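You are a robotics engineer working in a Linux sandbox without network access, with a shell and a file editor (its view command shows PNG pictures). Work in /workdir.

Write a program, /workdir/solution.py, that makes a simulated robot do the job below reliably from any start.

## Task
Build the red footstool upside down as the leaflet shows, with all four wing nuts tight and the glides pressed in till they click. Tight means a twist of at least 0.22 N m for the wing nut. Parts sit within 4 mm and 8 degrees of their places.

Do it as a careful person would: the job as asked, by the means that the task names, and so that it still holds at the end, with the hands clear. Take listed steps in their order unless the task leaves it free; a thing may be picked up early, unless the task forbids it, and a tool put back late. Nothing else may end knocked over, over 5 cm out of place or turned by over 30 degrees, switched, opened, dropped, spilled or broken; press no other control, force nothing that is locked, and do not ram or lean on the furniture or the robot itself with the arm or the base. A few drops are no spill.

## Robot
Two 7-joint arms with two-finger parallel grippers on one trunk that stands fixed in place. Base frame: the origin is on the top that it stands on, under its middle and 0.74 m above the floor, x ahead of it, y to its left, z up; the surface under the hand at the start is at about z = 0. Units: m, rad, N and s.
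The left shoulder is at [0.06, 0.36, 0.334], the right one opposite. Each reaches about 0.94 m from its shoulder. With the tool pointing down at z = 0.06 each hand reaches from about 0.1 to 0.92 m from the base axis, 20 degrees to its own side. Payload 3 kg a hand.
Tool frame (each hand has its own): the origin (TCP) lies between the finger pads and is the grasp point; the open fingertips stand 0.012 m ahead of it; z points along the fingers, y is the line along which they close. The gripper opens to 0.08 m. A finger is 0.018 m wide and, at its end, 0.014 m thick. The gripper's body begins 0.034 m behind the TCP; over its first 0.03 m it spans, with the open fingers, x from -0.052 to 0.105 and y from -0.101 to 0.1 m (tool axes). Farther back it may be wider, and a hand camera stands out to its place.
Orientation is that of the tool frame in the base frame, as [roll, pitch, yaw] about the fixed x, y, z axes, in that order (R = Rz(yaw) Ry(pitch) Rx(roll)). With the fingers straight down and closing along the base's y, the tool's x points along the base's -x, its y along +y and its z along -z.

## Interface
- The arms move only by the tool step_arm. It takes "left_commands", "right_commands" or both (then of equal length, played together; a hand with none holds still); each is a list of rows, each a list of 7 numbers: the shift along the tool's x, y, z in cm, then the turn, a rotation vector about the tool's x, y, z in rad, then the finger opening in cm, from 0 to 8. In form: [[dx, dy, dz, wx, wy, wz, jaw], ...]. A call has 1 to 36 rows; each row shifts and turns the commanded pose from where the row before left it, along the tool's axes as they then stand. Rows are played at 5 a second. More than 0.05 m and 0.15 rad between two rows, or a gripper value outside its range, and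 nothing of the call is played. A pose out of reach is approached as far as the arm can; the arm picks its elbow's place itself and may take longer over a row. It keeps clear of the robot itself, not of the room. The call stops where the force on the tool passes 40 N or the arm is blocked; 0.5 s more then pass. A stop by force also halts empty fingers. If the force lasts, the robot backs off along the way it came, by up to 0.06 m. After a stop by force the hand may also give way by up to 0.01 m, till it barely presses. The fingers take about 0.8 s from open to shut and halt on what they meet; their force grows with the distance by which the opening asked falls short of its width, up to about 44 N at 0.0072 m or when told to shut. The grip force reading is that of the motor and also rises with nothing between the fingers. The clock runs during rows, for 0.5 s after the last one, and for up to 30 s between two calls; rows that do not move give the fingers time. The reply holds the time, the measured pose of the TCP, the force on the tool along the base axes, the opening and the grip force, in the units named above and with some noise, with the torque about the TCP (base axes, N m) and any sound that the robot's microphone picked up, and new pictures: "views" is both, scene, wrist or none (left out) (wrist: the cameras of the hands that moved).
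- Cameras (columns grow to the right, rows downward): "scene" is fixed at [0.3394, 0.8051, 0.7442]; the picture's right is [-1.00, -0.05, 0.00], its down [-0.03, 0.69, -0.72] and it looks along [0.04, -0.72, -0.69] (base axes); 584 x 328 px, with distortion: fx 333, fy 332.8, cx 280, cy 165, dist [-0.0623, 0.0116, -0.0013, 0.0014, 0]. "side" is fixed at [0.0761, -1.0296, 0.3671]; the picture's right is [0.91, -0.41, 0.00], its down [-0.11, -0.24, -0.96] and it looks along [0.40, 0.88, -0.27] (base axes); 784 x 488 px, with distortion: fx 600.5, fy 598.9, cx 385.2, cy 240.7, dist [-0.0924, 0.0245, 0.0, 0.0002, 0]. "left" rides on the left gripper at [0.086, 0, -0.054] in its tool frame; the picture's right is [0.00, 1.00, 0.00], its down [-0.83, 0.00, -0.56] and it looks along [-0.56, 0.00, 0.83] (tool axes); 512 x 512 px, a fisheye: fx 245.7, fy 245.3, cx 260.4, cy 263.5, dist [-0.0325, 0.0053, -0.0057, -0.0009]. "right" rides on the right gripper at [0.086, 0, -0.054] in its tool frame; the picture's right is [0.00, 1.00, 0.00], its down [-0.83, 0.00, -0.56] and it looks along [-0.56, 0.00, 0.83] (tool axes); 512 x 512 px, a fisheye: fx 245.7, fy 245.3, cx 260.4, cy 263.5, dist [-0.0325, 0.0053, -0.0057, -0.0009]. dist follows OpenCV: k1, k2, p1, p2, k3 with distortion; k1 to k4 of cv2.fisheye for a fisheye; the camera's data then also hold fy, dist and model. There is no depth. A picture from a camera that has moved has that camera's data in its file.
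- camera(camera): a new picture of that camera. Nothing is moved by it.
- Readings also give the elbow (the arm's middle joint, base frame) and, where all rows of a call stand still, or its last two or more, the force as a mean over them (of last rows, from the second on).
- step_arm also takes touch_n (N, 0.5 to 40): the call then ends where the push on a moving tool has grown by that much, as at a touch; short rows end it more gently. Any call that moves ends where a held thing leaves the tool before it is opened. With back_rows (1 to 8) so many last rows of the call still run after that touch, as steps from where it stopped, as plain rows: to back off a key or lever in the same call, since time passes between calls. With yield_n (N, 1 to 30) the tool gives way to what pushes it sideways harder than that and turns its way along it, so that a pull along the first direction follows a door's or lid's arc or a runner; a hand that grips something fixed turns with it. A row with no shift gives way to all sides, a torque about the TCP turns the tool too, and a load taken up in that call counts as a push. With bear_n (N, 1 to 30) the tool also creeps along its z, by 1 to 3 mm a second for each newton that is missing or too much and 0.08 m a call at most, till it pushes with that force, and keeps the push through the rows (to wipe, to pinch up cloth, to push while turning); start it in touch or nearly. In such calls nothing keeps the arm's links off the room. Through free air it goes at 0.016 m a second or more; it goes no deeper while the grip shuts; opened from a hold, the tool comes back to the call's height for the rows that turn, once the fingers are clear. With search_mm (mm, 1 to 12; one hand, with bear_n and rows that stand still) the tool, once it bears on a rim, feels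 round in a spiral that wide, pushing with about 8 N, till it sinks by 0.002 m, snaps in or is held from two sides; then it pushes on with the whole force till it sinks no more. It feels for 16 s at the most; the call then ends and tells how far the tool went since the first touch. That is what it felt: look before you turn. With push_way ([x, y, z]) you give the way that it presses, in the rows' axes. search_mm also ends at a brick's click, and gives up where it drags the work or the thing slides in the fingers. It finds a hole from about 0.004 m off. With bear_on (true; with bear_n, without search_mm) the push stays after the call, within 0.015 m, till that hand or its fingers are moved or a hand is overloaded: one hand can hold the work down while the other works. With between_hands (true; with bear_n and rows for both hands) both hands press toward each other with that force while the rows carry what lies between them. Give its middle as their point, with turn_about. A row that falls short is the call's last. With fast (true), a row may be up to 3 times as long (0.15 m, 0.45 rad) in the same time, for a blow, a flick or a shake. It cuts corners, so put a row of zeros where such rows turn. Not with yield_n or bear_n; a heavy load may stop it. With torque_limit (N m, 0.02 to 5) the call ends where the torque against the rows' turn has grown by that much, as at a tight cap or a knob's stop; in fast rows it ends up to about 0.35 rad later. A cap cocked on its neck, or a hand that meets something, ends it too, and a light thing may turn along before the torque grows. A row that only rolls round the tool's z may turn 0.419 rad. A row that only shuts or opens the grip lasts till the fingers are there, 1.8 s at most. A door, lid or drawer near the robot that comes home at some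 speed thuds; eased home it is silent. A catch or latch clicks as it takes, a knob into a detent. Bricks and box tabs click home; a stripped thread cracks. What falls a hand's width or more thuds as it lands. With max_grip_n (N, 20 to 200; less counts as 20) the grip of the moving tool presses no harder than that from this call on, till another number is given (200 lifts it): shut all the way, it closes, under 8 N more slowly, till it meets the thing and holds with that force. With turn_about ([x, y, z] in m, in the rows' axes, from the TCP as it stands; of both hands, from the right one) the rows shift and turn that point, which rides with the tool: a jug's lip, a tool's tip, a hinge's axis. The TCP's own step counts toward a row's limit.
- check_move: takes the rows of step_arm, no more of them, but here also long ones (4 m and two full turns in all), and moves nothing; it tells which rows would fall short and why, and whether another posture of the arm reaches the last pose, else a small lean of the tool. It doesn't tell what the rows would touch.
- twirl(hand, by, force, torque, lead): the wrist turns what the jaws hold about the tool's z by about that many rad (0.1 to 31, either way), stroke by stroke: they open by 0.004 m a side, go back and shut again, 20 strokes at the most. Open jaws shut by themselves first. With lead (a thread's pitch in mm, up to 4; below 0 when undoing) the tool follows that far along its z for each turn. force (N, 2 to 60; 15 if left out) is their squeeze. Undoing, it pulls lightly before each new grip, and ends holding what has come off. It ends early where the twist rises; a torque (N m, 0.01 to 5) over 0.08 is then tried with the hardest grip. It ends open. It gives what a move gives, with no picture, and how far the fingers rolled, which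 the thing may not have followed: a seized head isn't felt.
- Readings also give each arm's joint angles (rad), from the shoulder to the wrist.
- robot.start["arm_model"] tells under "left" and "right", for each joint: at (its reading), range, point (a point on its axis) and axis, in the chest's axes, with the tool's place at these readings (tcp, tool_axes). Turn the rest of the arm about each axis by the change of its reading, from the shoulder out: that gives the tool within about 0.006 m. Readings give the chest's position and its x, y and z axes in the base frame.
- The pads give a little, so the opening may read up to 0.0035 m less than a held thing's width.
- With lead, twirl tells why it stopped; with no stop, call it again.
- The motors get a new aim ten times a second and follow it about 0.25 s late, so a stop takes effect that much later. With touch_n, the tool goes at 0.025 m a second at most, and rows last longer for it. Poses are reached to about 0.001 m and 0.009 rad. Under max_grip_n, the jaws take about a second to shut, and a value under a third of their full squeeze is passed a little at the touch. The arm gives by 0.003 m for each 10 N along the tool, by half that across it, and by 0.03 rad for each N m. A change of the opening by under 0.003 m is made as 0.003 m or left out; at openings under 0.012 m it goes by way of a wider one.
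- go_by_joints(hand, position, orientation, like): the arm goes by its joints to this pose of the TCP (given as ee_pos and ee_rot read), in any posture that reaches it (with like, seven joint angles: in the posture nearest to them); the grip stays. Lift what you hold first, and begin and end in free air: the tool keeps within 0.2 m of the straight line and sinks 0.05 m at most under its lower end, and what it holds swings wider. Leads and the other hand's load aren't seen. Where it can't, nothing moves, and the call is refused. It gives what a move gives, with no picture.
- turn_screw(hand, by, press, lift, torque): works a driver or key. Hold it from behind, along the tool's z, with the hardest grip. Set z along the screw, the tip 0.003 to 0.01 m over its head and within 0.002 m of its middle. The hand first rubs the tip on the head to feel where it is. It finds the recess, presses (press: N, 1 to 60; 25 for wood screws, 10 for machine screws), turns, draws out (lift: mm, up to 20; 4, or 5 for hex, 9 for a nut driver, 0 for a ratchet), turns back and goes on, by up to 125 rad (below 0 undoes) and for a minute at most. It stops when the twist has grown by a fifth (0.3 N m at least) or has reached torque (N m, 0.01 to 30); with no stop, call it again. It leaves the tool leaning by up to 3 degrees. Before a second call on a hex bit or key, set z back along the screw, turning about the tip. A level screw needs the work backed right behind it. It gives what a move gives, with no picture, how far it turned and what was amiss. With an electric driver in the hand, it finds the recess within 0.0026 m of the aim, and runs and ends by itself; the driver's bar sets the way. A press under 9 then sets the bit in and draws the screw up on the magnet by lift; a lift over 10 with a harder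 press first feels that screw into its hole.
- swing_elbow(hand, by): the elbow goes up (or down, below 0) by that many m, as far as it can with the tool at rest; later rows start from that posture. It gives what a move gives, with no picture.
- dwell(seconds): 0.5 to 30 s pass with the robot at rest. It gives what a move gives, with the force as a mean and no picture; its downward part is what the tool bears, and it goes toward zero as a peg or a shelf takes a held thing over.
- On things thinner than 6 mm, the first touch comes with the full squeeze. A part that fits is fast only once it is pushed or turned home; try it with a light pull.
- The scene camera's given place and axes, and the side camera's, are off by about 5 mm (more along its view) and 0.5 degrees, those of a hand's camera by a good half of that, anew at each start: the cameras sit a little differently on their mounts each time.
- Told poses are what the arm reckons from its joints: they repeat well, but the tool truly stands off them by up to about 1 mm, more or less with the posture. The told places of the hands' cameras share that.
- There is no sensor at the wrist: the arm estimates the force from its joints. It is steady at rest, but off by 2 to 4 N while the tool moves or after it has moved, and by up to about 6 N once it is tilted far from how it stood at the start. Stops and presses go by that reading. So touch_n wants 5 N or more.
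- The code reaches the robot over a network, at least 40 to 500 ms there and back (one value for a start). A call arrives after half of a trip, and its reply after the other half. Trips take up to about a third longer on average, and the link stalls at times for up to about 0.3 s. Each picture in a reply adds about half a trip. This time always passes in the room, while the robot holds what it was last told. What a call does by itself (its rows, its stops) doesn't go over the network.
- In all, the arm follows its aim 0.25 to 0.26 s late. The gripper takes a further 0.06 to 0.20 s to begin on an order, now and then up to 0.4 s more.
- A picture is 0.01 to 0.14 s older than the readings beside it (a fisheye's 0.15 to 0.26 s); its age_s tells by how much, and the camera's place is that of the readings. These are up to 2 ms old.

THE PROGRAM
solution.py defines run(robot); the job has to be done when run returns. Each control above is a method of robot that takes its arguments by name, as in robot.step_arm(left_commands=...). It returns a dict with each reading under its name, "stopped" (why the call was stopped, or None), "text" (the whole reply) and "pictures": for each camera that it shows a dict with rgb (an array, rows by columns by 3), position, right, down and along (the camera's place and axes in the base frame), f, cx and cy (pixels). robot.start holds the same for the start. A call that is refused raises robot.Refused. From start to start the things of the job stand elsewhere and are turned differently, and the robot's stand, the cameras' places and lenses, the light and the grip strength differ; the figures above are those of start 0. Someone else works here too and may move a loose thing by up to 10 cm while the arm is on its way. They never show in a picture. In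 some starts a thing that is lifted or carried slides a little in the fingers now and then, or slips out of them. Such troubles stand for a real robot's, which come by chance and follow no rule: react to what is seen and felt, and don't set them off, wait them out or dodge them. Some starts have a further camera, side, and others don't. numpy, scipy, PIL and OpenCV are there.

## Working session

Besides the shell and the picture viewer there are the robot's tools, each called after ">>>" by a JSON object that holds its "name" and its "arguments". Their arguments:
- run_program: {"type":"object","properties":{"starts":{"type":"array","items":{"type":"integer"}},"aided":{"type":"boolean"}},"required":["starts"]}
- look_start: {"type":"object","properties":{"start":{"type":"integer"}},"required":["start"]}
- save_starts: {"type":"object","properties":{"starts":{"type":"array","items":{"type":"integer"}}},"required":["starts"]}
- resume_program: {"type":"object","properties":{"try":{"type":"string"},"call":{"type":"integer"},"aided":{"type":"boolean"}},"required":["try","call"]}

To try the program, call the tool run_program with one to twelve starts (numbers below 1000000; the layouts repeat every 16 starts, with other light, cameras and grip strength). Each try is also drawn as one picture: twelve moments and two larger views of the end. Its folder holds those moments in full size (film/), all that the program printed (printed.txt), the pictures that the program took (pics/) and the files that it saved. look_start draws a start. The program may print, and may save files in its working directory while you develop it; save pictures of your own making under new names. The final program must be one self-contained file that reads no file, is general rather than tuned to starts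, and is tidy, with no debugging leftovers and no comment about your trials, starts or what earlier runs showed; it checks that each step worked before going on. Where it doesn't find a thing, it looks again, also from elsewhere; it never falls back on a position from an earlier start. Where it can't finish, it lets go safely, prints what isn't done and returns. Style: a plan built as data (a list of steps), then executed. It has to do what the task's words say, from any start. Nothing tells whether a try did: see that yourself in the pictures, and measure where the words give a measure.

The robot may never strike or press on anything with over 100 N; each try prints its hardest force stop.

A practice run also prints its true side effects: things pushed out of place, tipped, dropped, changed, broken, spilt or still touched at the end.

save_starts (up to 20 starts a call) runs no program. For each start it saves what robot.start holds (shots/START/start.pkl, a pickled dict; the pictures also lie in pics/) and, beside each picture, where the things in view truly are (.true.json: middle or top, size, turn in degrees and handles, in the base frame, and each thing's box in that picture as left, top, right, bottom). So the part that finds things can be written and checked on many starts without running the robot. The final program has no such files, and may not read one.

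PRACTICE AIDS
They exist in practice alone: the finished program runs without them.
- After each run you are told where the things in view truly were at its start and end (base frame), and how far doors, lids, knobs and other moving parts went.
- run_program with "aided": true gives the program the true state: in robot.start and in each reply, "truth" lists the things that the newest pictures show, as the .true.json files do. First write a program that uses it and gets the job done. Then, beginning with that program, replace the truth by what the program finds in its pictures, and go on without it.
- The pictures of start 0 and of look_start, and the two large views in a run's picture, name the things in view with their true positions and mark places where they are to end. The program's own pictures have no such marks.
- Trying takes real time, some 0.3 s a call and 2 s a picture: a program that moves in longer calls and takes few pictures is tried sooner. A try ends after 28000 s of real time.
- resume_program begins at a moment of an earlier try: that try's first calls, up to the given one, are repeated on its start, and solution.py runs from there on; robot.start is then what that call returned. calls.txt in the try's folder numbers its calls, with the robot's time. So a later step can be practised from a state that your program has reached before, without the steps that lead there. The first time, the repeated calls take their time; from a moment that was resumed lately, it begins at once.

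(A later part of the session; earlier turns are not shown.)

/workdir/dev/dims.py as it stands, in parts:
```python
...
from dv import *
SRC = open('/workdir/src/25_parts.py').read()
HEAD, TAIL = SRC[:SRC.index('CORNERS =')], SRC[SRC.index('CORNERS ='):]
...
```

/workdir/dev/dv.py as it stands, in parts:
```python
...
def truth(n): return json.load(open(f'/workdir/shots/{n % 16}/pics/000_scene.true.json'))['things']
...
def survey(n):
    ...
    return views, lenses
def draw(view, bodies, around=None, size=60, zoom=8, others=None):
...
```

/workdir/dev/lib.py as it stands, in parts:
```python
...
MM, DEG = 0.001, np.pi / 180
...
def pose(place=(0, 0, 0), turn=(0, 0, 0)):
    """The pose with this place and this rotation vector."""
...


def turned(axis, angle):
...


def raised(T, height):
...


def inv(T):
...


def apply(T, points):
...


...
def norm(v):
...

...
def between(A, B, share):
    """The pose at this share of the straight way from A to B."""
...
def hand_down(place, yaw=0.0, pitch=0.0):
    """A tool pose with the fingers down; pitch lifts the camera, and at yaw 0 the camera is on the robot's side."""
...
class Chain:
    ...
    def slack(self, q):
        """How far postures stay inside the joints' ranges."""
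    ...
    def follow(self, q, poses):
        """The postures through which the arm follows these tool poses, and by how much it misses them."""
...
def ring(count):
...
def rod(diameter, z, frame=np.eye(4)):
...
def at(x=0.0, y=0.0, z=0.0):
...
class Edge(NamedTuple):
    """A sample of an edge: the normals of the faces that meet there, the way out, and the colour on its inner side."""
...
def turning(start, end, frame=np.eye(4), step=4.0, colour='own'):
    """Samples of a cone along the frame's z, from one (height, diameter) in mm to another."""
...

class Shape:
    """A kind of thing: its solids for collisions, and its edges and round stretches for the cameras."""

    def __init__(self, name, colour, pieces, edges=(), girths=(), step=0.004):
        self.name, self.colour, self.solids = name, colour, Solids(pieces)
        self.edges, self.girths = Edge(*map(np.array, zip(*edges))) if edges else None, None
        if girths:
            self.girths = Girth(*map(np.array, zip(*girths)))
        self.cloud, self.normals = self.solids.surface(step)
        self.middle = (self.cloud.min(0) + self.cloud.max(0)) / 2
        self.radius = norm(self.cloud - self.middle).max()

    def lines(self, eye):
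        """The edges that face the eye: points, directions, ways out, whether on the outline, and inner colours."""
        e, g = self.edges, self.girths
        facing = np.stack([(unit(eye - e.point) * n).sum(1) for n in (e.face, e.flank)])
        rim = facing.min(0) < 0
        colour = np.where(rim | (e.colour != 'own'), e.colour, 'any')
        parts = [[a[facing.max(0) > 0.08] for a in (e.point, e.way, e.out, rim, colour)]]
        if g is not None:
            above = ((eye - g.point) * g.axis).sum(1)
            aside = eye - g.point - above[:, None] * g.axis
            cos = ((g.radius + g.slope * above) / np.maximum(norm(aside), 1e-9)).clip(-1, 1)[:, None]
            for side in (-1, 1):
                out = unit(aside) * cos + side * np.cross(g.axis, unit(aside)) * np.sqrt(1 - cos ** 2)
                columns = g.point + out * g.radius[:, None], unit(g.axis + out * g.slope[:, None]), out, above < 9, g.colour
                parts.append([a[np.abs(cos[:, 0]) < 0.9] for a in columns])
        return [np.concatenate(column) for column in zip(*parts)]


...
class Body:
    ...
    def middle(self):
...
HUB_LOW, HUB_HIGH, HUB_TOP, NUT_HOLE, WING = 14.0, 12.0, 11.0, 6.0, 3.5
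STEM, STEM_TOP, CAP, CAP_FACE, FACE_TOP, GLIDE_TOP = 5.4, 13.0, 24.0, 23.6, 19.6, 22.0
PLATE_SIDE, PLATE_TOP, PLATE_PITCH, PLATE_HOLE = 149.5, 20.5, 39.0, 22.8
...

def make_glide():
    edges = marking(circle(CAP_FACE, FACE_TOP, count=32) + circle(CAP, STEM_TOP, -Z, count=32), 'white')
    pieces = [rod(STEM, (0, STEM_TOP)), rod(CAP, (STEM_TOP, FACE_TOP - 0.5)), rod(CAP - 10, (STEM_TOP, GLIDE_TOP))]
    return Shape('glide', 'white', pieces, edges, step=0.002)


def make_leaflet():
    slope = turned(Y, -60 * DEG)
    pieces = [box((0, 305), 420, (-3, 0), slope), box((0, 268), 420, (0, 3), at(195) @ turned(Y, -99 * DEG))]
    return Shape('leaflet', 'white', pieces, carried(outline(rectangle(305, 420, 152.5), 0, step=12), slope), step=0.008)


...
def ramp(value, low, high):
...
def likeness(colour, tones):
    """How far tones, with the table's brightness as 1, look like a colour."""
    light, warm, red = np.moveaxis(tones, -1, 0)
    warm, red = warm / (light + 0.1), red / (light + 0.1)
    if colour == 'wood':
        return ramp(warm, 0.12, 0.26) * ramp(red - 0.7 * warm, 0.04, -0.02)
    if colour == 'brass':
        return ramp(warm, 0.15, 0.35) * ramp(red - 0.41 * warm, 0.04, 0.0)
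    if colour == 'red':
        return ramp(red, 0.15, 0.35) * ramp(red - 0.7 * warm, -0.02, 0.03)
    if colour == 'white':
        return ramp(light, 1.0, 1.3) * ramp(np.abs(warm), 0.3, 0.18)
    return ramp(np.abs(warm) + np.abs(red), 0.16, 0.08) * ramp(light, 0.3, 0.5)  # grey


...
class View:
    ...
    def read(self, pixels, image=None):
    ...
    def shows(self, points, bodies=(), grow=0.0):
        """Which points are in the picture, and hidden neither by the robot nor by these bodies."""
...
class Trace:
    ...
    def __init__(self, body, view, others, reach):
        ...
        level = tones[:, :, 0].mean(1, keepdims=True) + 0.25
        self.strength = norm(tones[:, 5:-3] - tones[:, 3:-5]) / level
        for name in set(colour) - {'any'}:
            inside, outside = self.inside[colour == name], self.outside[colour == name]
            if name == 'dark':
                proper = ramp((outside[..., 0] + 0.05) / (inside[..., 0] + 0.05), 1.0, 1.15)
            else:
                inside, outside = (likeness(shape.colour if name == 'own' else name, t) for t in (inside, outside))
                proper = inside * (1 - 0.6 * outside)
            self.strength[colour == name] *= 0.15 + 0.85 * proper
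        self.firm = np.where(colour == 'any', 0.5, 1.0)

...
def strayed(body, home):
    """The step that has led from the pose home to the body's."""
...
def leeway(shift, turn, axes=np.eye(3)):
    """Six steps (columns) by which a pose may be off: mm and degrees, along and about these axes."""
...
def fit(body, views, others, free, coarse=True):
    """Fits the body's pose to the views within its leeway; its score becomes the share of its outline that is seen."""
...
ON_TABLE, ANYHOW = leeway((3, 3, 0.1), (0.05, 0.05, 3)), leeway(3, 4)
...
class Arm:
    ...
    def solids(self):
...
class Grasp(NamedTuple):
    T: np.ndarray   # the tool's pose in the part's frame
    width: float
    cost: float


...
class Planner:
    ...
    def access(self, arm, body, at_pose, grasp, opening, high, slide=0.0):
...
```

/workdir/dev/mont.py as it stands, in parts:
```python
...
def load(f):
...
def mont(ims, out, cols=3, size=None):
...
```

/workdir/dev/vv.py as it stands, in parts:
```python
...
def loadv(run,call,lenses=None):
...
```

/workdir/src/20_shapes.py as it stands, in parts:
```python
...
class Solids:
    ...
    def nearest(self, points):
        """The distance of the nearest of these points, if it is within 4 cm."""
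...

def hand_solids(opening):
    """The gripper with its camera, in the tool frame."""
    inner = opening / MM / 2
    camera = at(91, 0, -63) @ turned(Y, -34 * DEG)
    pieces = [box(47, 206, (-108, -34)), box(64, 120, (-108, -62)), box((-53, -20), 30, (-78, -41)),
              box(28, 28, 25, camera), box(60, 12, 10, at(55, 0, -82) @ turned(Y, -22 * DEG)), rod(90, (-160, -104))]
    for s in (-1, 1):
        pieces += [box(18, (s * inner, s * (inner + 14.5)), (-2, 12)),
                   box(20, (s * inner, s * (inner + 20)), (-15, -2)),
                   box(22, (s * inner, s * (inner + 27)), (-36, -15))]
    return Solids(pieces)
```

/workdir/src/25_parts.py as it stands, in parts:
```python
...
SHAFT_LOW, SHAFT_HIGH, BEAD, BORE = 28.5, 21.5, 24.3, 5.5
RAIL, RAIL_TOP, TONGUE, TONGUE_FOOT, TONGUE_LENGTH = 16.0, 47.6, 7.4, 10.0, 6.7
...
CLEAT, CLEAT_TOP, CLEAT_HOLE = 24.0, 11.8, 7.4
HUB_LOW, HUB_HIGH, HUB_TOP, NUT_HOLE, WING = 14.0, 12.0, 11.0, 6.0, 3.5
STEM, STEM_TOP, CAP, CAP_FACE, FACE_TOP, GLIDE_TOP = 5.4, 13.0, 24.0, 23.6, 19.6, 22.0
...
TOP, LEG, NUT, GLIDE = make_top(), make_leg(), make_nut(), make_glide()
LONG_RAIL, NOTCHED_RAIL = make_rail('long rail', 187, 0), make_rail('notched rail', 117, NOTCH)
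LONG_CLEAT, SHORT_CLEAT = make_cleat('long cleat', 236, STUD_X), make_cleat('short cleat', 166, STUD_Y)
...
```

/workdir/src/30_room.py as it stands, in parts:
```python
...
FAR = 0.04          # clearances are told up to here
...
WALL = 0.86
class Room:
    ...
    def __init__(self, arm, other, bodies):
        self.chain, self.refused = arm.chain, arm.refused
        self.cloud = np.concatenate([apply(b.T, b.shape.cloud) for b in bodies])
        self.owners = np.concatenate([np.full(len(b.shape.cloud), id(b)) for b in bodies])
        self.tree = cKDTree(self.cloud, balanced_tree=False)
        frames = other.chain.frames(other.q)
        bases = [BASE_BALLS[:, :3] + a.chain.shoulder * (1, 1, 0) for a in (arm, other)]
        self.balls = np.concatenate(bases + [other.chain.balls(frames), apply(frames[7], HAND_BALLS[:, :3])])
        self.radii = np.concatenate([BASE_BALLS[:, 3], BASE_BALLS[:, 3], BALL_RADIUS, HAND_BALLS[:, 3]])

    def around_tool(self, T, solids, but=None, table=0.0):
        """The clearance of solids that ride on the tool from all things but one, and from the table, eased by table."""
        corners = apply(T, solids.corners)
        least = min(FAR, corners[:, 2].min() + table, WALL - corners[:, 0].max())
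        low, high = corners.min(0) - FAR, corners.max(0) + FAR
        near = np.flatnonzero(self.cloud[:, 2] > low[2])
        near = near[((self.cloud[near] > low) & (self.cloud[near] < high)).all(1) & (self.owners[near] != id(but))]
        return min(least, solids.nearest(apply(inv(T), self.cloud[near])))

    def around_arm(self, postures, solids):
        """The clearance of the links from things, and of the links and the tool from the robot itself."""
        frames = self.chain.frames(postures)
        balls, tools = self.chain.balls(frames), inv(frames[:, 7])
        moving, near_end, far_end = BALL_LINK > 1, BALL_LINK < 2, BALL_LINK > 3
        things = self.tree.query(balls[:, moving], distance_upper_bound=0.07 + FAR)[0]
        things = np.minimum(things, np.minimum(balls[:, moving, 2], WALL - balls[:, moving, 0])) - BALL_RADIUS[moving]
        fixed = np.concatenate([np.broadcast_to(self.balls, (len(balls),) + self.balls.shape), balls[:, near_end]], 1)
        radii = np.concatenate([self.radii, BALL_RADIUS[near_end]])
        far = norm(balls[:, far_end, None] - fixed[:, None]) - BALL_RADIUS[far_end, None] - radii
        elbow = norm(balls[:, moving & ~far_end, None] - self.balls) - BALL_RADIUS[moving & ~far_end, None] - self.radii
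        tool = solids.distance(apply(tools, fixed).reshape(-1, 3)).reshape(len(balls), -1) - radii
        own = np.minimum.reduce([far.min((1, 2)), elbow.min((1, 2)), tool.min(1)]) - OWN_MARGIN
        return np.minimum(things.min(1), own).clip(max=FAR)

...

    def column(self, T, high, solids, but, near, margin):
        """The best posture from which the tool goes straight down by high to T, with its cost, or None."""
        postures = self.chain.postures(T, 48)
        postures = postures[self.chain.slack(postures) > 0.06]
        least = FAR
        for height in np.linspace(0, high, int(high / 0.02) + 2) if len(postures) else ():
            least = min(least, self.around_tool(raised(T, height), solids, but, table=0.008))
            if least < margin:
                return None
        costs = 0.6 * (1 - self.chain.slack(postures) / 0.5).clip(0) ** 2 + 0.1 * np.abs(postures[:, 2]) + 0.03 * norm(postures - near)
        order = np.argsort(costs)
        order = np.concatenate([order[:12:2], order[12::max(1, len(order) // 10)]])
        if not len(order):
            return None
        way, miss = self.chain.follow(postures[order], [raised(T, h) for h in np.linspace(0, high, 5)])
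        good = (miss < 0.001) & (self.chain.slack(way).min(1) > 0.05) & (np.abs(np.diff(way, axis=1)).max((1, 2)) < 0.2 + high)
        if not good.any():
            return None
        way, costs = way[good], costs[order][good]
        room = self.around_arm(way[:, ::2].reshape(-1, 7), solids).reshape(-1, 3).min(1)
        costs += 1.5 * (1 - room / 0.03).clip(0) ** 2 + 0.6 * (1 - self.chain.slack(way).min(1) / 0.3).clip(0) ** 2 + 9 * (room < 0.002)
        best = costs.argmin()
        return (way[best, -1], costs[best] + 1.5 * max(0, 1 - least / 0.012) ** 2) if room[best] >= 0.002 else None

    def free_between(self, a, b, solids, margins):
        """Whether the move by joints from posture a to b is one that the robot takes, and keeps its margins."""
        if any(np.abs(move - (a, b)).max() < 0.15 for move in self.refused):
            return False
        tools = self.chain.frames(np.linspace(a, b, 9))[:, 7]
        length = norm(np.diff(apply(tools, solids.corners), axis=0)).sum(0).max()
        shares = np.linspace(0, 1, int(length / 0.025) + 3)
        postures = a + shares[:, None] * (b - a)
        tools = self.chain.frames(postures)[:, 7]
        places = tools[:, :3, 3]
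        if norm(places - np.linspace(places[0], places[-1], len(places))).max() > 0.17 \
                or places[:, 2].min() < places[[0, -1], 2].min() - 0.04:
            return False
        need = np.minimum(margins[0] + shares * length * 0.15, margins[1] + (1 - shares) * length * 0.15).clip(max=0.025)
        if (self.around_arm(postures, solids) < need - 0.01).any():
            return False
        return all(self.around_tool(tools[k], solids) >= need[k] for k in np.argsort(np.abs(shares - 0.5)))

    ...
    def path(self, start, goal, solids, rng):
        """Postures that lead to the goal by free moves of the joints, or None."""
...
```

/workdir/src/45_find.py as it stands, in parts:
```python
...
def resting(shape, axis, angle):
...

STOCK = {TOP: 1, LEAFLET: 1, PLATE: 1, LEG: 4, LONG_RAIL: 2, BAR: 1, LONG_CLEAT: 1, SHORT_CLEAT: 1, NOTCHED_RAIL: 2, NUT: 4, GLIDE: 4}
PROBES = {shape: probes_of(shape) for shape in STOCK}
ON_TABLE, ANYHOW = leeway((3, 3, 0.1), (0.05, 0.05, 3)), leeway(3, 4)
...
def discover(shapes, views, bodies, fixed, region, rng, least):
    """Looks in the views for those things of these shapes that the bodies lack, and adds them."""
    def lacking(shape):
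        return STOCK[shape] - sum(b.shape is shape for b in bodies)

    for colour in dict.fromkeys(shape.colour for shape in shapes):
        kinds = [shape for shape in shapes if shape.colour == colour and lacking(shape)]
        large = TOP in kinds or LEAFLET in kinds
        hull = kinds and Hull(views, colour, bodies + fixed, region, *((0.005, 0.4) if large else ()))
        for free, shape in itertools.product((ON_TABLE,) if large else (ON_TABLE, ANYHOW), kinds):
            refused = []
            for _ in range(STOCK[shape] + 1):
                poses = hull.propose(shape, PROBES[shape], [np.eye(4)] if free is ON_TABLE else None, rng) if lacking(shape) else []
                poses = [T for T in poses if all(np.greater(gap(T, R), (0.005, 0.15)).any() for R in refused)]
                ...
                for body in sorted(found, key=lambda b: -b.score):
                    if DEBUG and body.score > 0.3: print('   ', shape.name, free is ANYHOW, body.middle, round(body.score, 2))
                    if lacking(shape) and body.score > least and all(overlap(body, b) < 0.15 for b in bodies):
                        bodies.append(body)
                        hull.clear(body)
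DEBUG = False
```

View /workdir/pics/tmp.png

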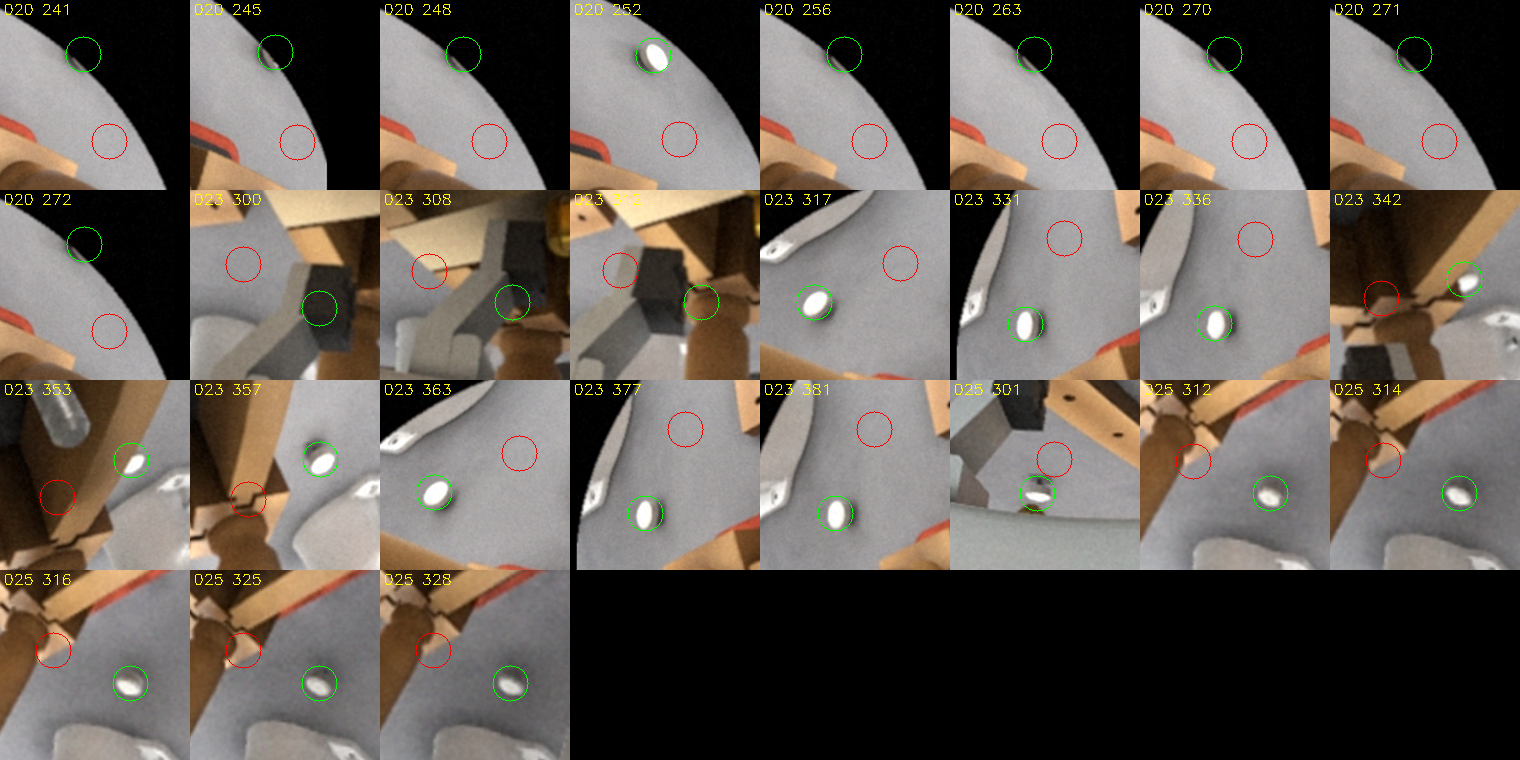

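```bash
cd /workdir
cp -r src src_old_0920
python3 - <<'E'
import re
p='/workdir/src/20_shapes.py'; s=open(p).read()
s=s.replace('''def hand_solids(opening):
    """The gripper with its camera, in the tool frame."""
    inner = opening / MM / 2
''','''def hand_solids(opening, shut=None):
    """The gripper with its camera, in the tool frame; with shut, also what the fingers sweep as they close that far."""
    inner, outer = (opening if shut is None else shut) / MM / 2, opening / MM / 2
''')
s=s.replace("(s * inner, s * (inner + 14.5))","(s * inner, s * (outer + 14.5))").replace("(s * inner, s * (inner + 20))","(s * inner, s * (outer + 20))").replace("(s * inner, s * (inner + 27))","(s * inner, s * (outer + 27))")
open(p,'w').write(s)

p='/workdir/src/30_room.py'; s=open(p).read()
a=s.index('    def around_tool'); b=s.index('    def around_arm')
s=s[:a]+'''    def around_tool(self, T, solids, but=(), table=0.0):
        """The clearance of solids that ride on the tool from all things but some, and from the table, eased by table."""
        corners = apply(T, solids.corners)
        least = min(FAR, corners[:, 2].min() + table, WALL - corners[:, 0].max())
        low, high = corners.min(0) - FAR, corners.max(0) + FAR
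        near = [cloud for body, cloud, begin, end in self.clouds if body not in but and (begin < high).all() and (end > low).all()]
        return min(least, solids.nearest(apply(inv(T), np.concatenate(near)))) if near else least

'''+s[b:]
s=s.replace('''        self.cloud = np.concatenate([apply(b.T, b.shape.cloud) for b in bodies])
        self.owners = np.concatenate([np.full(len(b.shape.cloud), id(b)) for b in bodies])
        self.tree = cKDTree(self.cloud, balanced_tree=False)
''','''        clouds = [apply(b.T, b.shape.cloud) for b in bodies]
        self.clouds = [(body, cloud, cloud.min(0), cloud.max(0)) for body, cloud in zip(bodies, clouds)]
        self.tree = cKDTree(np.concatenate(clouds), balanced_tree=False)
''')
a=s.index('    def column'); b=s.index('    def free_between')
s=s[:a]+'''    def shaft(self, T, high, solids, but=()):
        """What the tightness of the tool's way straight down by high to T costs; at T itself it may all but touch."""
        least = FAR * (self.around_tool(T, solids, but, 0.008) > 0.0003)
        for height in np.linspace(0.006, high, int(high / 0.02) + 2):
            if least > 0.002:
                least = min(least, self.around_tool(raised(T, height), solids, but, 0.008))
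        return 1.5 * max(0, 1 - least / 0.012) ** 2 if least > 0.002 else np.inf

    def posture(self, T, high, solids, near):
        """The cost of the best posture from which the tool goes straight down by high to T, and that posture."""
        postures = self.chain.postures(T, 48)
        postures = postures[self.chain.slack(postures) > 0.06]
        if not len(postures):
            return np.inf, None
        costs = 0.6 * (1 - self.chain.slack(postures) / 0.5).clip(0) ** 2 + 0.1 * np.abs(postures[:, 2]) + 0.03 * norm(postures - near)
        order = np.argsort(costs)
        order = np.concatenate([order[:12:2], order[12::max(1, len(order) // 10)]])
        way, miss = self.chain.follow(postures[order], [raised(T, h) for h in np.linspace(0, high, 5)])
        good = (miss < 0.001) & (self.chain.slack(way).min(1) > 0.05) & (np.abs(np.diff(way, axis=1)).max((1, 2)) < 0.2 + high)
        if not good.any():
            return np.inf, None
        way, costs = way[good], costs[order][good]
        room = self.around_arm(way[:, ::2].reshape(-1, 7), solids).reshape(-1, 3).min(1)
        costs += 1.5 * (1 - room / 0.03).clip(0) ** 2 + 0.6 * (1 - self.chain.slack(way).min(1) / 0.3).clip(0) ** 2
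        costs[room < 0.002] = np.inf
        return costs.min(), way[costs.argmin(), -1]

'''+s[b:]
open(p,'w').write(s)
E
python3 - <<'E'
import sys; sys.path.insert(0,'/workdir/dev')
from dv import *
for n in (0,1,3,5,6,7,12,15):
    print(n,[(t['name'],t['centre'],t['tilt'],t['yaw']) for t in truth(n) if t['tilt']>1 or ('leg' in t['name'] and abs(t['centre'][2]-0.089)>0.002)])
    for k,T,s in pickle.load(open(f'/workdir/data/found{n}.pkl','rb')):
        if T[2,2]<0.99 and k!='leaflet': print('   ',k,T[2].round(4),round(s,2))
E
```

```text
0 [('turned leg', [0.08, 0.122, 0.02], 95, 0.0)]
    leg [-0.006  0.997 -0.08   0.027] 0.79
1 [('turned leg', [0.381, 0.087, 0.081], 30, 0.0)]
    leg [0.03  0.498 0.867 0.005] 0.67
3 [('turned leg', [0.497, 0.015, 0.02], 95, 91.0)]
    leg [-0.996  0.013 -0.084  0.027] 0.72
5 [('turned leg', [0.245, 0.23, 0.027], 86, 147.0)]
    leg [-0.517 -0.855  0.042  0.025] 0.53
6 [('turned leg', [0.356, 0.52, 0.02], 95, -175.0)]
    leg [-0.001  0.997 -0.078  0.027] 0.81
    glide [-0.008 -0.123 -0.992  0.024] 0.99
7 [('turned leg', [0.389, 0.321, 0.096], 0, 90.0)]
12 [('turned leg', [0.438, 0.163, 0.02], 95, -4.0)]
    leg [-0.002  0.997 -0.076  0.027] 0.71
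15 []
```

```bash
cd /workdir && cat > src/60_plan.py <<'E'


# ---------------------------------------------------------------- grasps, and the choice of a way to move a part

class Grasp(NamedTuple):
    T: np.ndarray   # the tool's pose in the part's frame
    width: float
    cost: float = 0.0


TIPS = np.array([(-9, 0, 12), (9, 0, 12), (-9, 0, -8), (9, 0, -8)]) * MM


def grasps(rest, width, points, depths=(0,), yaws=(0, 180), steepest=70, floors=(1, 3), cost=0.0):
    """Grasps at points (x, z in mm) of a part that rests in this pose, raised to keep the fingertips over a floor."""
    out = []
    for (x, z), depth, yaw, pitch in itertools.product(points, depths, yaws, range(-steepest, steepest + 1, 10)):
        T = hand_down(apply(rest, (x * MM, 0, z * MM)), yaw * DEG, pitch * DEG) @ at(z=-depth)
        lifts = sorted({max(0, floor - apply(T, TIPS)[:, 2].min() / MM) for floor in floors})
        out += [Grasp(inv(rest) @ raised(T, lift * MM), width * MM, cost + depth / 30 + (lift - lifts[0]) / 10) for lift in lifts]
    return out


def along(z, *xs):
    return [(x, z) for x in sorted({s * x for x in xs for s in (-1, 1)})]


def rail_grasps(rail, xs, end):
    upright, *flat, inverted = RESTS[rail]
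    return grasps(upright, RAIL, along(41, *xs), (0, 5, 10)) + grasps(inverted, RAIL, along(8, 0, 35)) \
        + [g for rest in flat for g in grasps(rest, RAIL_TOP, along(RAIL_TOP / 2, xs[0], end))]


def cleat_grasps(cleat, end):
    upright, *on_edge = RESTS[cleat]
    return grasps(upright, CLEAT, along(6, 0, 12, 20, 26, 32, end)) \
        + [g for rest in on_edge for g in grasps(rest, CLEAT_TOP, along(6, 0, end), (6,))]


ROUND = range(0, 360, 30)
GRASPS = {
    LEG: grasps(UPRIGHT, BEAD, [(0, 169)], (0, 5), ROUND, 90) + grasps(UPRIGHT, 27, [(0, 100)], (0, 4), ROUND, 90, cost=0.2),
    LONG_RAIL: rail_grasps(LONG_RAIL, (0, 15, 22, 28, 35), 70),
    NOTCHED_RAIL: rail_grasps(NOTCHED_RAIL, (30, 34, 38, 42), 40),
    LONG_CLEAT: cleat_grasps(LONG_CLEAT, 95),
    SHORT_CLEAT: cleat_grasps(SHORT_CLEAT, 65),
    NUT: grasps(UPRIGHT, 13.5, [(0, 7)]) + grasps(UPRIGHT, 13.5, [(0, 7)], yaws=(-20, 20, 160, 200), cost=0.4)
    + [g for rest in RESTS[NUT] for g in grasps(rest, WINGS, [(0, 15)], yaws=(90, 270), cost=0.8)],
    GLIDE: grasps(UPRIGHT, CAP, [(0, 17)], floors=(12,)) + grasps(UPRIGHT, CAP, [(0, 17)], floors=(8,), cost=0.5)
    + grasps(RESTS[GLIDE][-1], CAP, [(0, 16)]) + grasps(RESTS[GLIDE][-1], STEM, [(0, 5)], floors=(11,), cost=0.3),
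}
SPARE, LET_GO = 0.016, 0.008  # how much wider than a part the fingers are when they take it and when they leave it
HOVER = 0.065                 # a part is looked at from this far above its grasp
REGRASP = 2.5                 # what it costs to set a part down on the way


def twins(body):
    """The poses that show the body just as it is."""
    if body.shape is GLIDE:
        level = body.T @ turned(Z, np.arctan2(body.T[2, 1], body.T[2, 0]))
        return [level @ turned(Z, a * DEG) for a in ROUND]
    if body.shape in (LONG_CLEAT, SHORT_CLEAT):
        return [body.T, body.T @ at(z=CLEAT_TOP) @ turned(X, np.pi)]
    return [body.T]


@dataclass(eq=False)
class Site:
    """A pose where a part is taken or left, the height from which the hand comes, and how far the part falls by itself."""
    T: np.ndarray
    high: float = HOVER
    drop: float = 0.0
    cost: float = 0.0
    body: Body = None
    seat: object = None


class Stop(NamedTuple):
    """A site, and the posture above it from which a hand with a certain grasp comes down by high."""
    site: Site
    posture: np.ndarray
    high: float


class Move(NamedTuple):
    cost: float
    arm: Arm
    grasp: Grasp
    start: Stop
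    goal: Stop


class Access:
    """What it costs each hand to come to each of some sites with each grasp: guessed at first, worked out on demand."""

    def __init__(self, planner, sites, spare):
        self.planner, self.sites, self.spare, self.stops = planner, sites, spare, {}
        self.cost = np.stack([planner.guess(raised(site.T, site.drop)) + site.cost for site in sites], -1)
        self.open = np.ones(self.cost.shape, np.float32)

    def work_out(self, a, g, s):
        planner, site, grasp = self.planner, self.sites[s], self.planner.grasps[g]
        arm, part = planner.arms[a], apply(raised(site.T, site.drop), planner.shape.cloud)
        T, opening = raised(site.T, site.drop) @ grasp.T, grasp.width + self.spare
        high = site.high - site.drop + max(0, part[:, 2].max() - T[2, 3] - 0.01)
        hand, but = hand_solids(opening), [site.body] if site.body else planner.bodies
        key = T[:3].round(4).tobytes(), round(high, 3), opening, site.body
        if key not in planner.shafts:
            clear = all(hand.nearest(apply(inv(raised(T, h)), part)) > 0.001 for h in np.arange(0, high, 0.017))
            planner.shafts[key] = planner.rooms[arm].shaft(T, high, hand_solids(opening, grasp.width), but) if clear else np.inf
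        if planner.shafts[key] == np.inf:
            self.cost[:, g, s] = np.inf
            return 1
        if (arm, key) not in planner.postures:
            planner.postures[arm, key] = planner.rooms[arm].posture(T, high, hand, arm.q)
        cost, posture = planner.postures[arm, key]
        self.cost[a, g, s] += cost + planner.shafts[key]
        self.open[a, g, s], self.stops[a, g, s] = 0, Stop(site, posture, high)
        return 5


class Planner:
    """Finds the hands and grasps that bring one of some like parts to a goal, if need be by setting it down in between."""

    def __init__(self, rooms, active, bodies, mishaps):
        self.rooms, self.arms, self.active, self.bodies, self.mishaps = rooms, list(rooms), active, bodies, mishaps
        self.shape, self.shafts, self.postures = bodies[0].shape, {}, {}
        self.grasps = GRASPS[self.shape] + [Grasp(inv(active.in_hand), active.width + 0.001)] * bool(active.held)
        self.tools, widths, self.costs = map(np.array, zip(*self.grasps))
        corners = {width: hand_solids(width + SPARE).corners for width in set(widths)}
        self.corners = np.float32(apply(self.tools, np.array([corners[width] for width in widths])))
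        self.levers = self.shape.cloud.mean(0) - self.tools[:, :3, 3]
        self.first = Access(self, [Site(T, cost=0.3 * (1 - b.score), body=b) for b in bodies for T in twins(b)], SPARE)
        self.first.cost += [[[0.3 * (arm is not active)]] for arm in self.arms]
        if active.held:
            held = self.arms.index(active), len(self.grasps) - 1, 0
            self.first.cost[:] = np.inf
            self.first.cost[held], self.first.open[held], self.first.stops[held] = 0, 0, None

    def guess(self, T):
        """What each grasp of a part in this pose is likely to cost each hand."""
        tools = T @ self.tools
        tilt = np.arccos(-tools[:, 2, 2].clip(-1, 1))
        cost = 0.6 * tilt + 0.4 * tilt ** 2 + 0.15 * (tools[:, 2, 0] < -0.4) + 3 * np.abs(tools[:, 2, 1]) + 8 * norm(self.levers @ T[:2, :3].T)
        for mishap in self.mishaps:
            cost += np.exp(-(norm(tools[:, :3, 3] - mishap[:3, 3]) / 0.015) ** 2 - ((tools - mishap)[:, :3, :3] ** 2).sum((1, 2)) / 0.3)
        fine = (tilt < 1.7) & (np.abs(tools[:, 2, 1]) < 0.6)
        fine[fine] = (self.corners[fine] @ np.float32(T[2, :3])).min(1) + T[2, 3] > 0.0003
        spans = np.array([norm(tools[:, :2, 3] - 0.2 * tools[:, :2, 2] - arm.chain.shoulder[:2]) for arm in self.arms])
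        return np.float32(np.where(fine & (spans < 0.84), cost + np.abs(spans - 0.5) + 12 * (0.34 - spans).clip(0), np.inf))

    def cheapest(self, moves, doubt):
        """The cheapest chain of moves as far as is known, with doubt added for each end that is only guessed."""
        reach, trail = 0.0, []
        for take, leave in moves:
            taken = take.cost + doubt * take.open + reach
            left = ((taken.min(2) + np.float32(self.costs))[..., None] + leave.cost + doubt * leave.open).reshape(-1, len(leave.sites))
            reach = left.min(0)
            trail.append((take, leave, taken, left))
        s, ends = reach.argmin(), []
        for take, leave, taken, left in trail[::-1]:
            a, g = np.unravel_index(left[:, s].argmin(), taken.shape[:2])
            ends = [(take, (a, g, taken[a, g].argmin())), (leave, (a, g, s))] + ends
            s = ends[0][1][2]
        return reach.min() + REGRASP * (len(moves) - 1), ends

    def route(self, moves, limit=np.inf):
        """The first move of a good chain, given as pairs of accesses for taking and leaving, or None."""
        effort = 0
        while effort < 4000:
            cost, ends = self.cheapest(moves, 0.35 + effort / 400)
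            guessed = [(access, index) for access, index in ends[-1:] + ends[:-1] if access.open[index]]
            if cost - len(guessed) * effort / 400 >= limit:
                return None
            if not guessed:
                (take, start), (leave, goal) = ends[:2]
                return Move(cost, self.arms[start[0]], self.grasps[start[1]], take.stops[start], leave.stops[goal])
            effort += guessed[0][0].work_out(*guessed[0][1])
        return None

    def best(self, goals, spots):
        """The first move towards one of the goals; spots gives the sites where the part may be set down."""
        last = Access(self, goals, LET_GO)
        move = self.route([(self.first, last)])
        sites = spots() if not move or move.cost > 2 * REGRASP + 1 else []
        if sites:
            down, up = Access(self, sites, LET_GO), Access(self, [Site(site.T) for site in sites], SPARE)
            move = self.route([(self.first, down), (up, last)], move.cost if move else np.inf) or move \
                or self.route([(self.first, down), (up, down), (up, last)])
        return move
E
python3 - <<'E'
p='/workdir/src/45_find.py'; s=open(p).read()
s=s.replace('''STOCK = {TOP''','''UPRIGHT = np.eye(4)
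RESTS = {shape: [UPRIGHT] + [resting(shape, X, angle) for angle in angles] for shape, angles in (
    (LONG_RAIL, (90, -90, 180)), (NOTCHED_RAIL, (90, -90, 180)), (LONG_CLEAT, (90, -90)), (SHORT_CLEAT, (90, -90)), (NUT, (85, -85)))}
RESTS[GLIDE] = [UPRIGHT] + [resting(GLIDE, Y, angle) for angle in (50, 90, 180)]
STOCK = {TOP''',1)
s=s.replace("                    if DEBUG and body.score > 0.3: print('   ', shape.name, free is ANYHOW, body.middle, round(body.score, 2))\n","").replace("DEBUG = False\n","")
open(p,'w').write(s)
p='/workdir/src/25_parts.py'; s=open(p).read()
s=s.replace("HUB_LOW, HUB_HIGH, HUB_TOP, NUT_HOLE, WING = 14.0, 12.0, 11.0, 6.0, 3.5","HUB_LOW, HUB_HIGH, HUB_TOP, NUT_HOLE, WING, WINGS = 14.0, 12.0, 11.0, 6.0, 3.5, 35.0")
open(p,'w').write(s)
E
python3 - <<'E'
import sys; sys.path.insert(0,'/workdir/dev')
from dv import *
BY={s.name:s for s in STOCK}
ims=[]
for n in (3,6,15):
    views,_=survey(n); bs=[Body(BY[k],T,s) for k,T,s in pickle.load(open(f'/workdir/data/found{n}.pkl','rb'))]
    print(n,[(b.shape.name,b.middle.round(3).tolist(),round(b.T[2,2],2)) for b in bs if b.shape in (GLIDE,NUT)])
    ims+=[draw(views[k],bs,zoom=1.5) for k in ((1,6) if n!=6 else ())]
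    if n==6:
        g=[b for b in bs if b.shape is GLIDE and b.T[2,2]<0][0]
        vs=sorted([v for v in views if v.shows(g.middle[None])[0]],key=lambda v:norm(v.T[:3,3]-g.middle))[:2]
        ims+=[draw(v,[],g.middle,32,12) for v in vs]
mont(ims,'/workdir/pics/tmp.png',2)
E
```

```text
3 [('wing nut', [0.213, 0.228, 0.011], np.float64(1.0)), ('wing nut', [0.188, 0.106, 0.011], np.float64(1.0)), ('wing nut', [0.343, 0.375, 0.011], np.float64(1.0)), ('wing nut', [0.074, 0.229, 0.011], np.float64(1.0)), ('glide', [0.244, 0.355, 0.011], np.float64(1.0)), ('glide', [0.46, 0.325, 0.011], np.float64(1.0)), ('glide', [0.174, -0.079, 0.011], np.float64(1.0))]
6 [('wing nut', [0.215, 0.429, 0.011], np.float64(1.0)), ('wing nut', [0.544, 0.369, 0.011], np.float64(1.0)), ('wing nut', [0.159, 0.295, 0.011], np.float64(1.0)), ('wing nut', [0.139, 0.019, 0.011], np.float64(1.0)), ('glide', [0.131, 0.187, 0.011], np.float64(1.0)), ('glide', [0.212, 0.372, 0.011], np.float64(1.0)), ('glide', [0.239, 0.246, 0.011], np.float64(1.0)), ('glide', [0.241, 0.337, 0.013], np.float64(-0.99))]
15 [('wing nut', [0.214, 0.32, 0.011], np.float64(1.0)), ('wing nut', [0.075, -0.06, 0.011], np.float64(1.0)), ('wing nut', [0.159, 0.088, 0.011], np.float64(1.0)), ('glide', [0.458, -0.074, 0.011], np.float64(1.0)), ('glide', [0.036, -0.075, 0.011], np.float64(1.0)), ('glide', [0.133, 0.009, 0.011], np.float64(1.0))]
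```

View /workdir/pics/tmp.png

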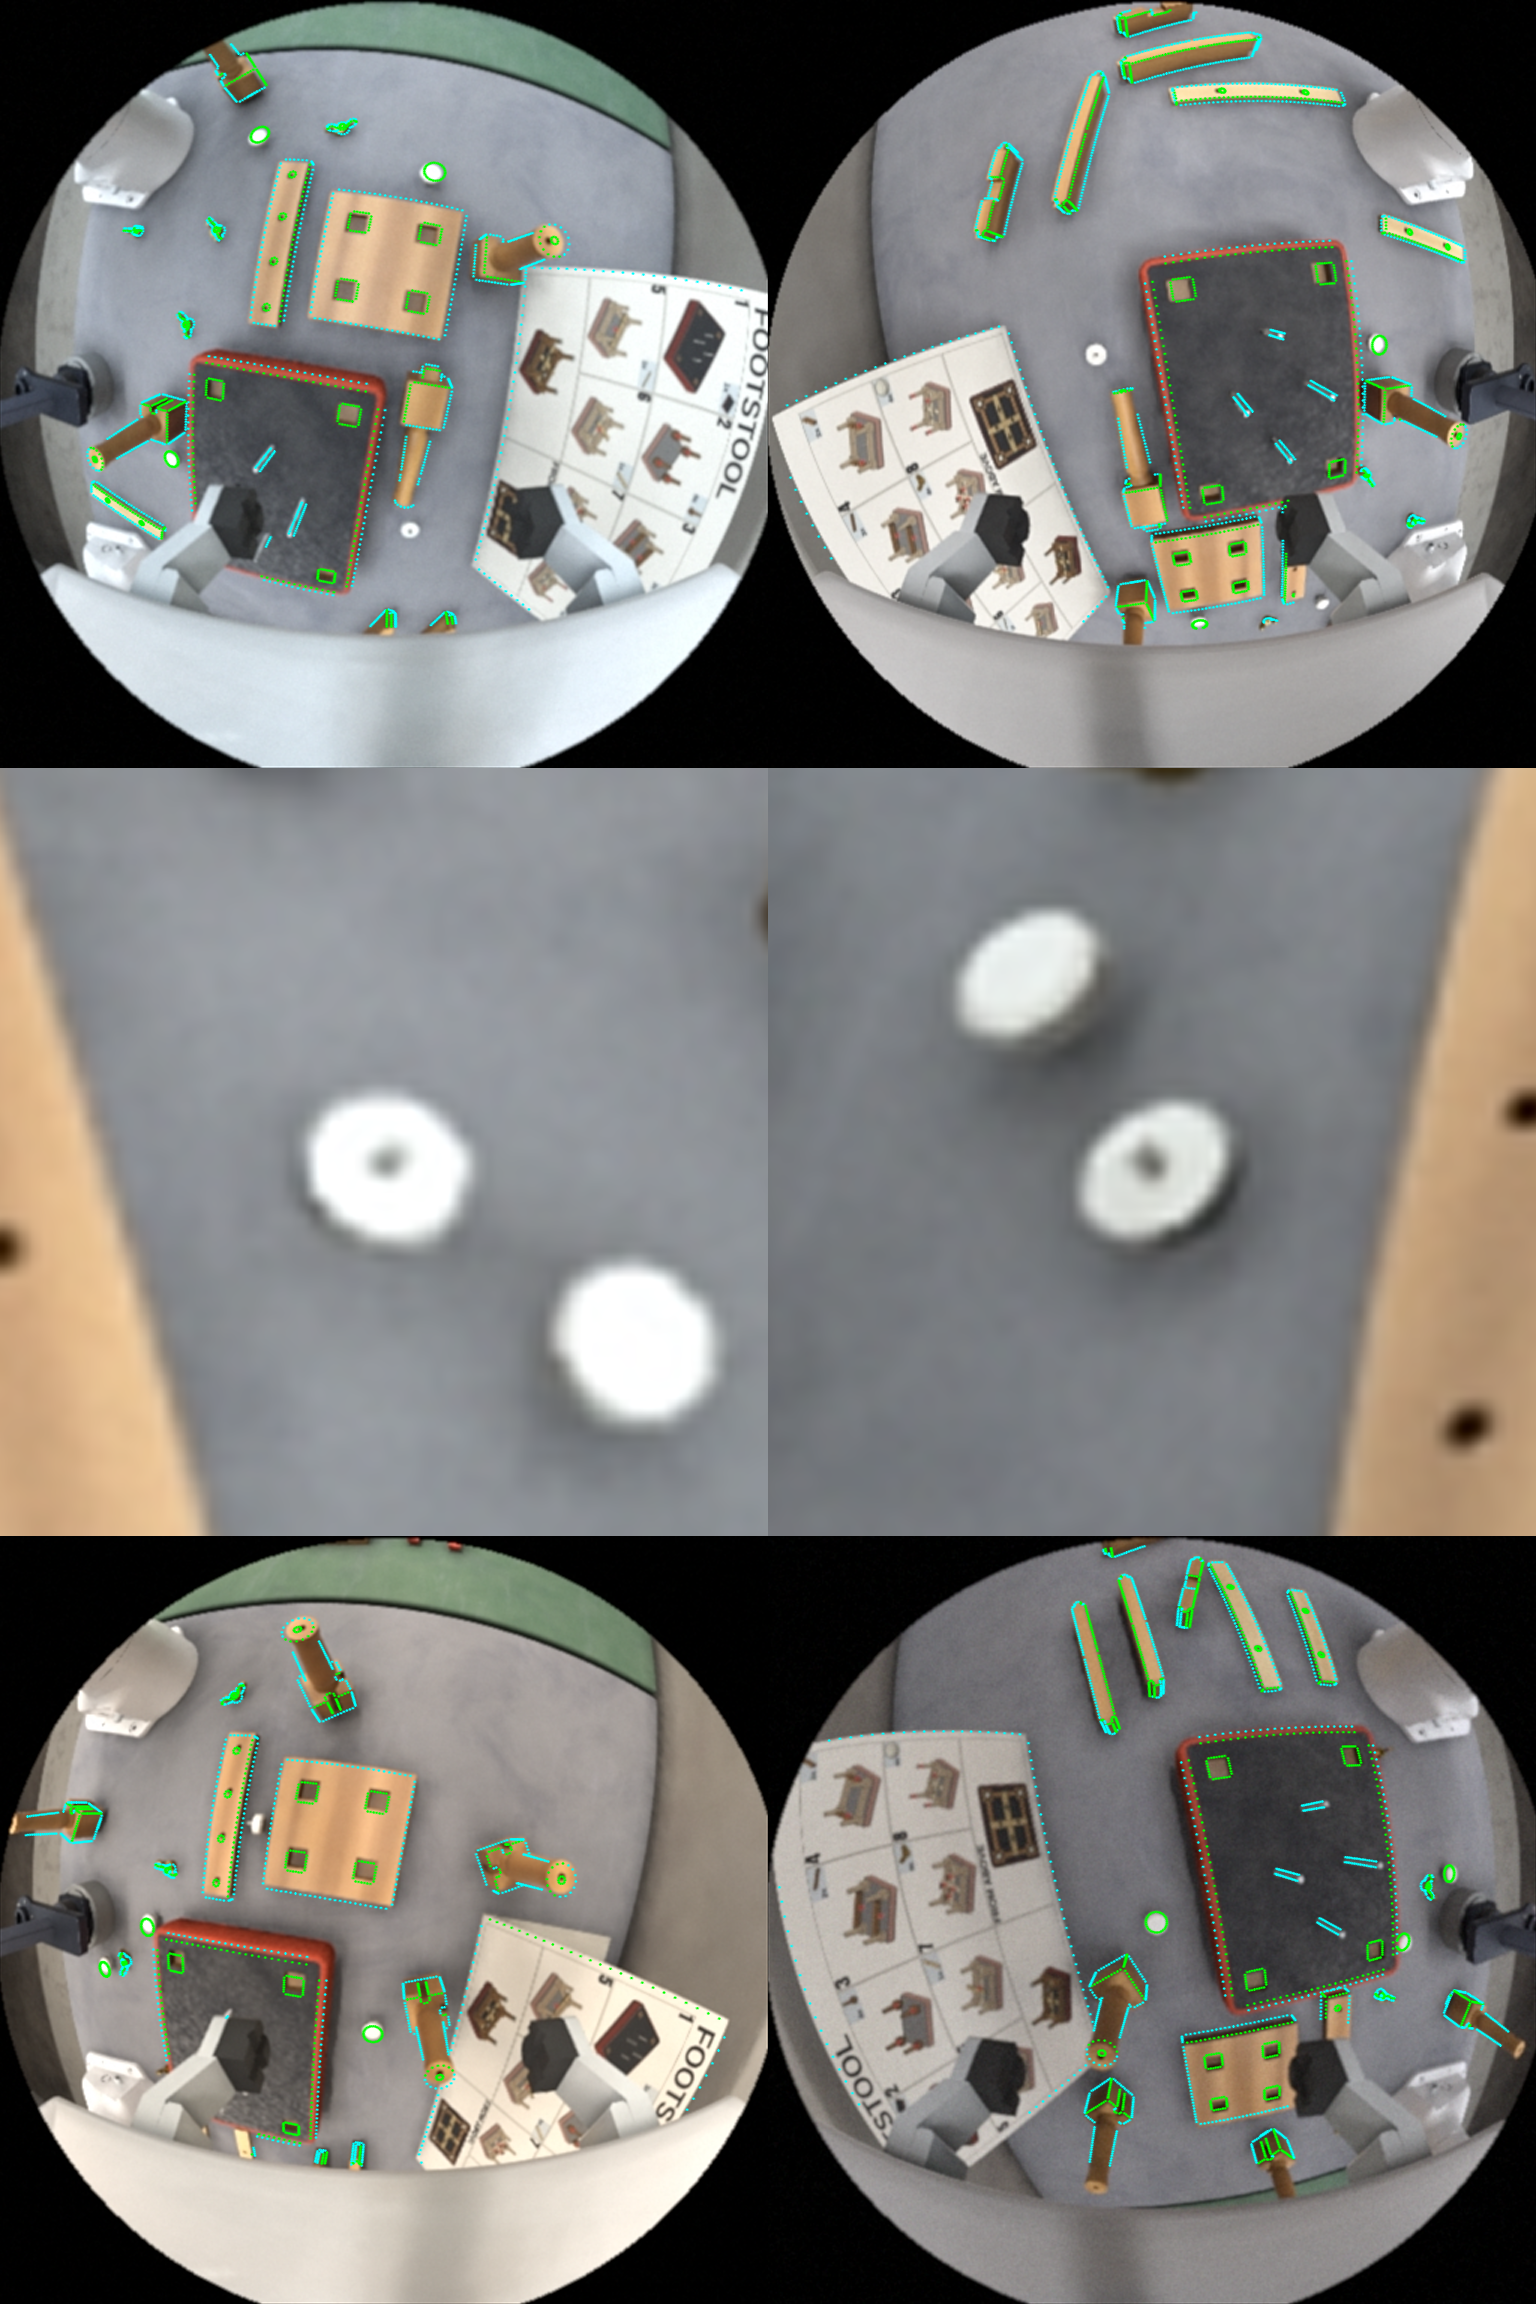

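```bash
cd /workdir && python3 - <<'E'
p='/workdir/src/20_shapes.py'; s=open(p).read()
s=s.replace('''class Shape:
''','''def chamfered(diameter, z, slopes, colour, count):
    """A round edge between two faces whose normals rise by these angles."""
    out = []
    for way in ring(count):
        face, flank = (way * np.cos(a * DEG) + Z * np.sin(a * DEG) for a in slopes)
        out.append(Edge((way * diameter / 2 + Z * z) * MM, np.cross(Z, way), face, flank, face + flank, colour))
    return out


class Shape:
''')
open(p,'w').write(s)
p='/workdir/src/25_parts.py'; s=open(p).read()
s=s.replace("STEM, STEM_TOP, CAP, CAP_FACE, FACE_TOP, GLIDE_TOP = 5.4, 13.0, 24.0, 23.6, 19.6, 22.0","STEM, STEM_TOP, CAP, CAP_TOP, SOLE, GLIDE_TOP = 4.0, 12.0, 23.6, 19.2, 17.6, 21.8")
a=s.index('def make_glide'); b=s.index('def make_leaflet')
s=s[:a]+'''def make_glide():
    edges = chamfered(CAP, STEM_TOP, (-90, 0), 'pale', 28) + chamfered(CAP, CAP_TOP, (0, 48), 'pale', 28) \\
        + chamfered(SOLE, GLIDE_TOP, (48, 90), 'any', 20)
    pieces = [rod(STEM, (0, STEM_TOP)), rod(CAP, (STEM_TOP, CAP_TOP)), rod(SOLE, (STEM_TOP, GLIDE_TOP))]
    girths = turning((2, STEM), (STEM_TOP, STEM), step=2.5, colour='any') + turning((STEM_TOP, CAP), (CAP_TOP, CAP), step=2.5, colour='pale')
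    return Shape('glide', 'white', pieces, edges, girths, step=0.002)


'''+s[b:]
open(p,'w').write(s)
p='/workdir/src/40_view.py'; s=open(p).read()
s=s.replace('''    return ramp(np.abs(warm) + np.abs(red), 0.16''','''    if colour == 'pale':
        return ramp(np.abs(warm), 0.4, 0.25)
    return ramp(np.abs(warm) + np.abs(red), 0.16''')
s=s.replace("proper = inside * (1 - 0.6 * outside)","proper = inside * (1 - 0.6 * outside * (name != 'pale'))")
open(p,'w').write(s)
E
cat src/{00,10,20,25,30,40,45,50,60,70}_*.py > dev/lib.py; export OMP_NUM_THREADS=1; python3 - <<'E'
import sys; sys.path.insert(0,'dev')
from vv import *
ims=[]
def show(v,b,label):
    d=norm(v.T[:3,3]-b.middle); size=int(0.019*245/d)
    im=cv2.resize(draw(v,[b],b.middle,size,384/(2*size)),(384,384)); cv2.putText(im,label,(3,14),0,0.5,(255,255,0)); ims.append(im)
for run,call in (('025',301),('025',306),('025',312),('025',316),('025',325),('025',328),('025',336),('015',215),('025',343),('025',348)):
    v,bs=loadv(run,call)
    g=min((b for b in bs if b.shape is GLIDE),key=lambda b:norm(b.middle-v.tool[:3,3])); free=leeway((1.5,0.4,1),(0.7,1.5,1.5),v.tool)
    if call in(328,336):
        leg=min((b for b in bs if b.shape is LEG),key=lambda b:norm(b.T[:2,3]-v.tool[:2,3])); g.T=leg.T@at(z=178-12); free=leeway((.5,.5,2),0.5)
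    if call in (301,215): free=ON_TABLE
    if call in (343,348): g.T=pose((0.222,0.26,0))@RESTS[GLIDE][-1]; free=ON_TABLE*3
    T=g.T; fit(g,[v],bs,free); print(call,round(g.score,2),(strayed(g,T)[:3]@v.tool[:3,:3]/MM).round(1),(strayed(g,T)[3:]@v.tool[:3,:3]/DEG).round(1)); show(v,g,str(call))
mont(ims,'pics/tmp.png',4)
E
```

```text
301 0.75 [-0.5  0.1 -0. ] [0. 0. 0.]
306 0.21 [-0.5  0.1 -0.2] [ 0.1  0.1 -0. ]
312 0.34 [-0.5 -0.  -0.4] [-0.   0.1  0. ]
316 0.32 [-0.1 -0.  -0.2] [-0.   0.2 -0. ]
325 0.27 [-1.2  0.1 -0.9] [ 0.   0.3 -0. ]
328 0.51 [ 0.  -0.1 -1.3] [-0. -0.  0.]
336 0.55 [-0.1 -0.1 -1.5] [ 0. -0.  0.]
215 0.59 [-0.5  1.7  0.1] [ 0. -0. -0.]
343 0.67 [-5.1  3.7  1.3] [ 0. -0. -0.]
348 0.65 [-5.2  3.6  1.4] [ 0. -0. -0.]
```

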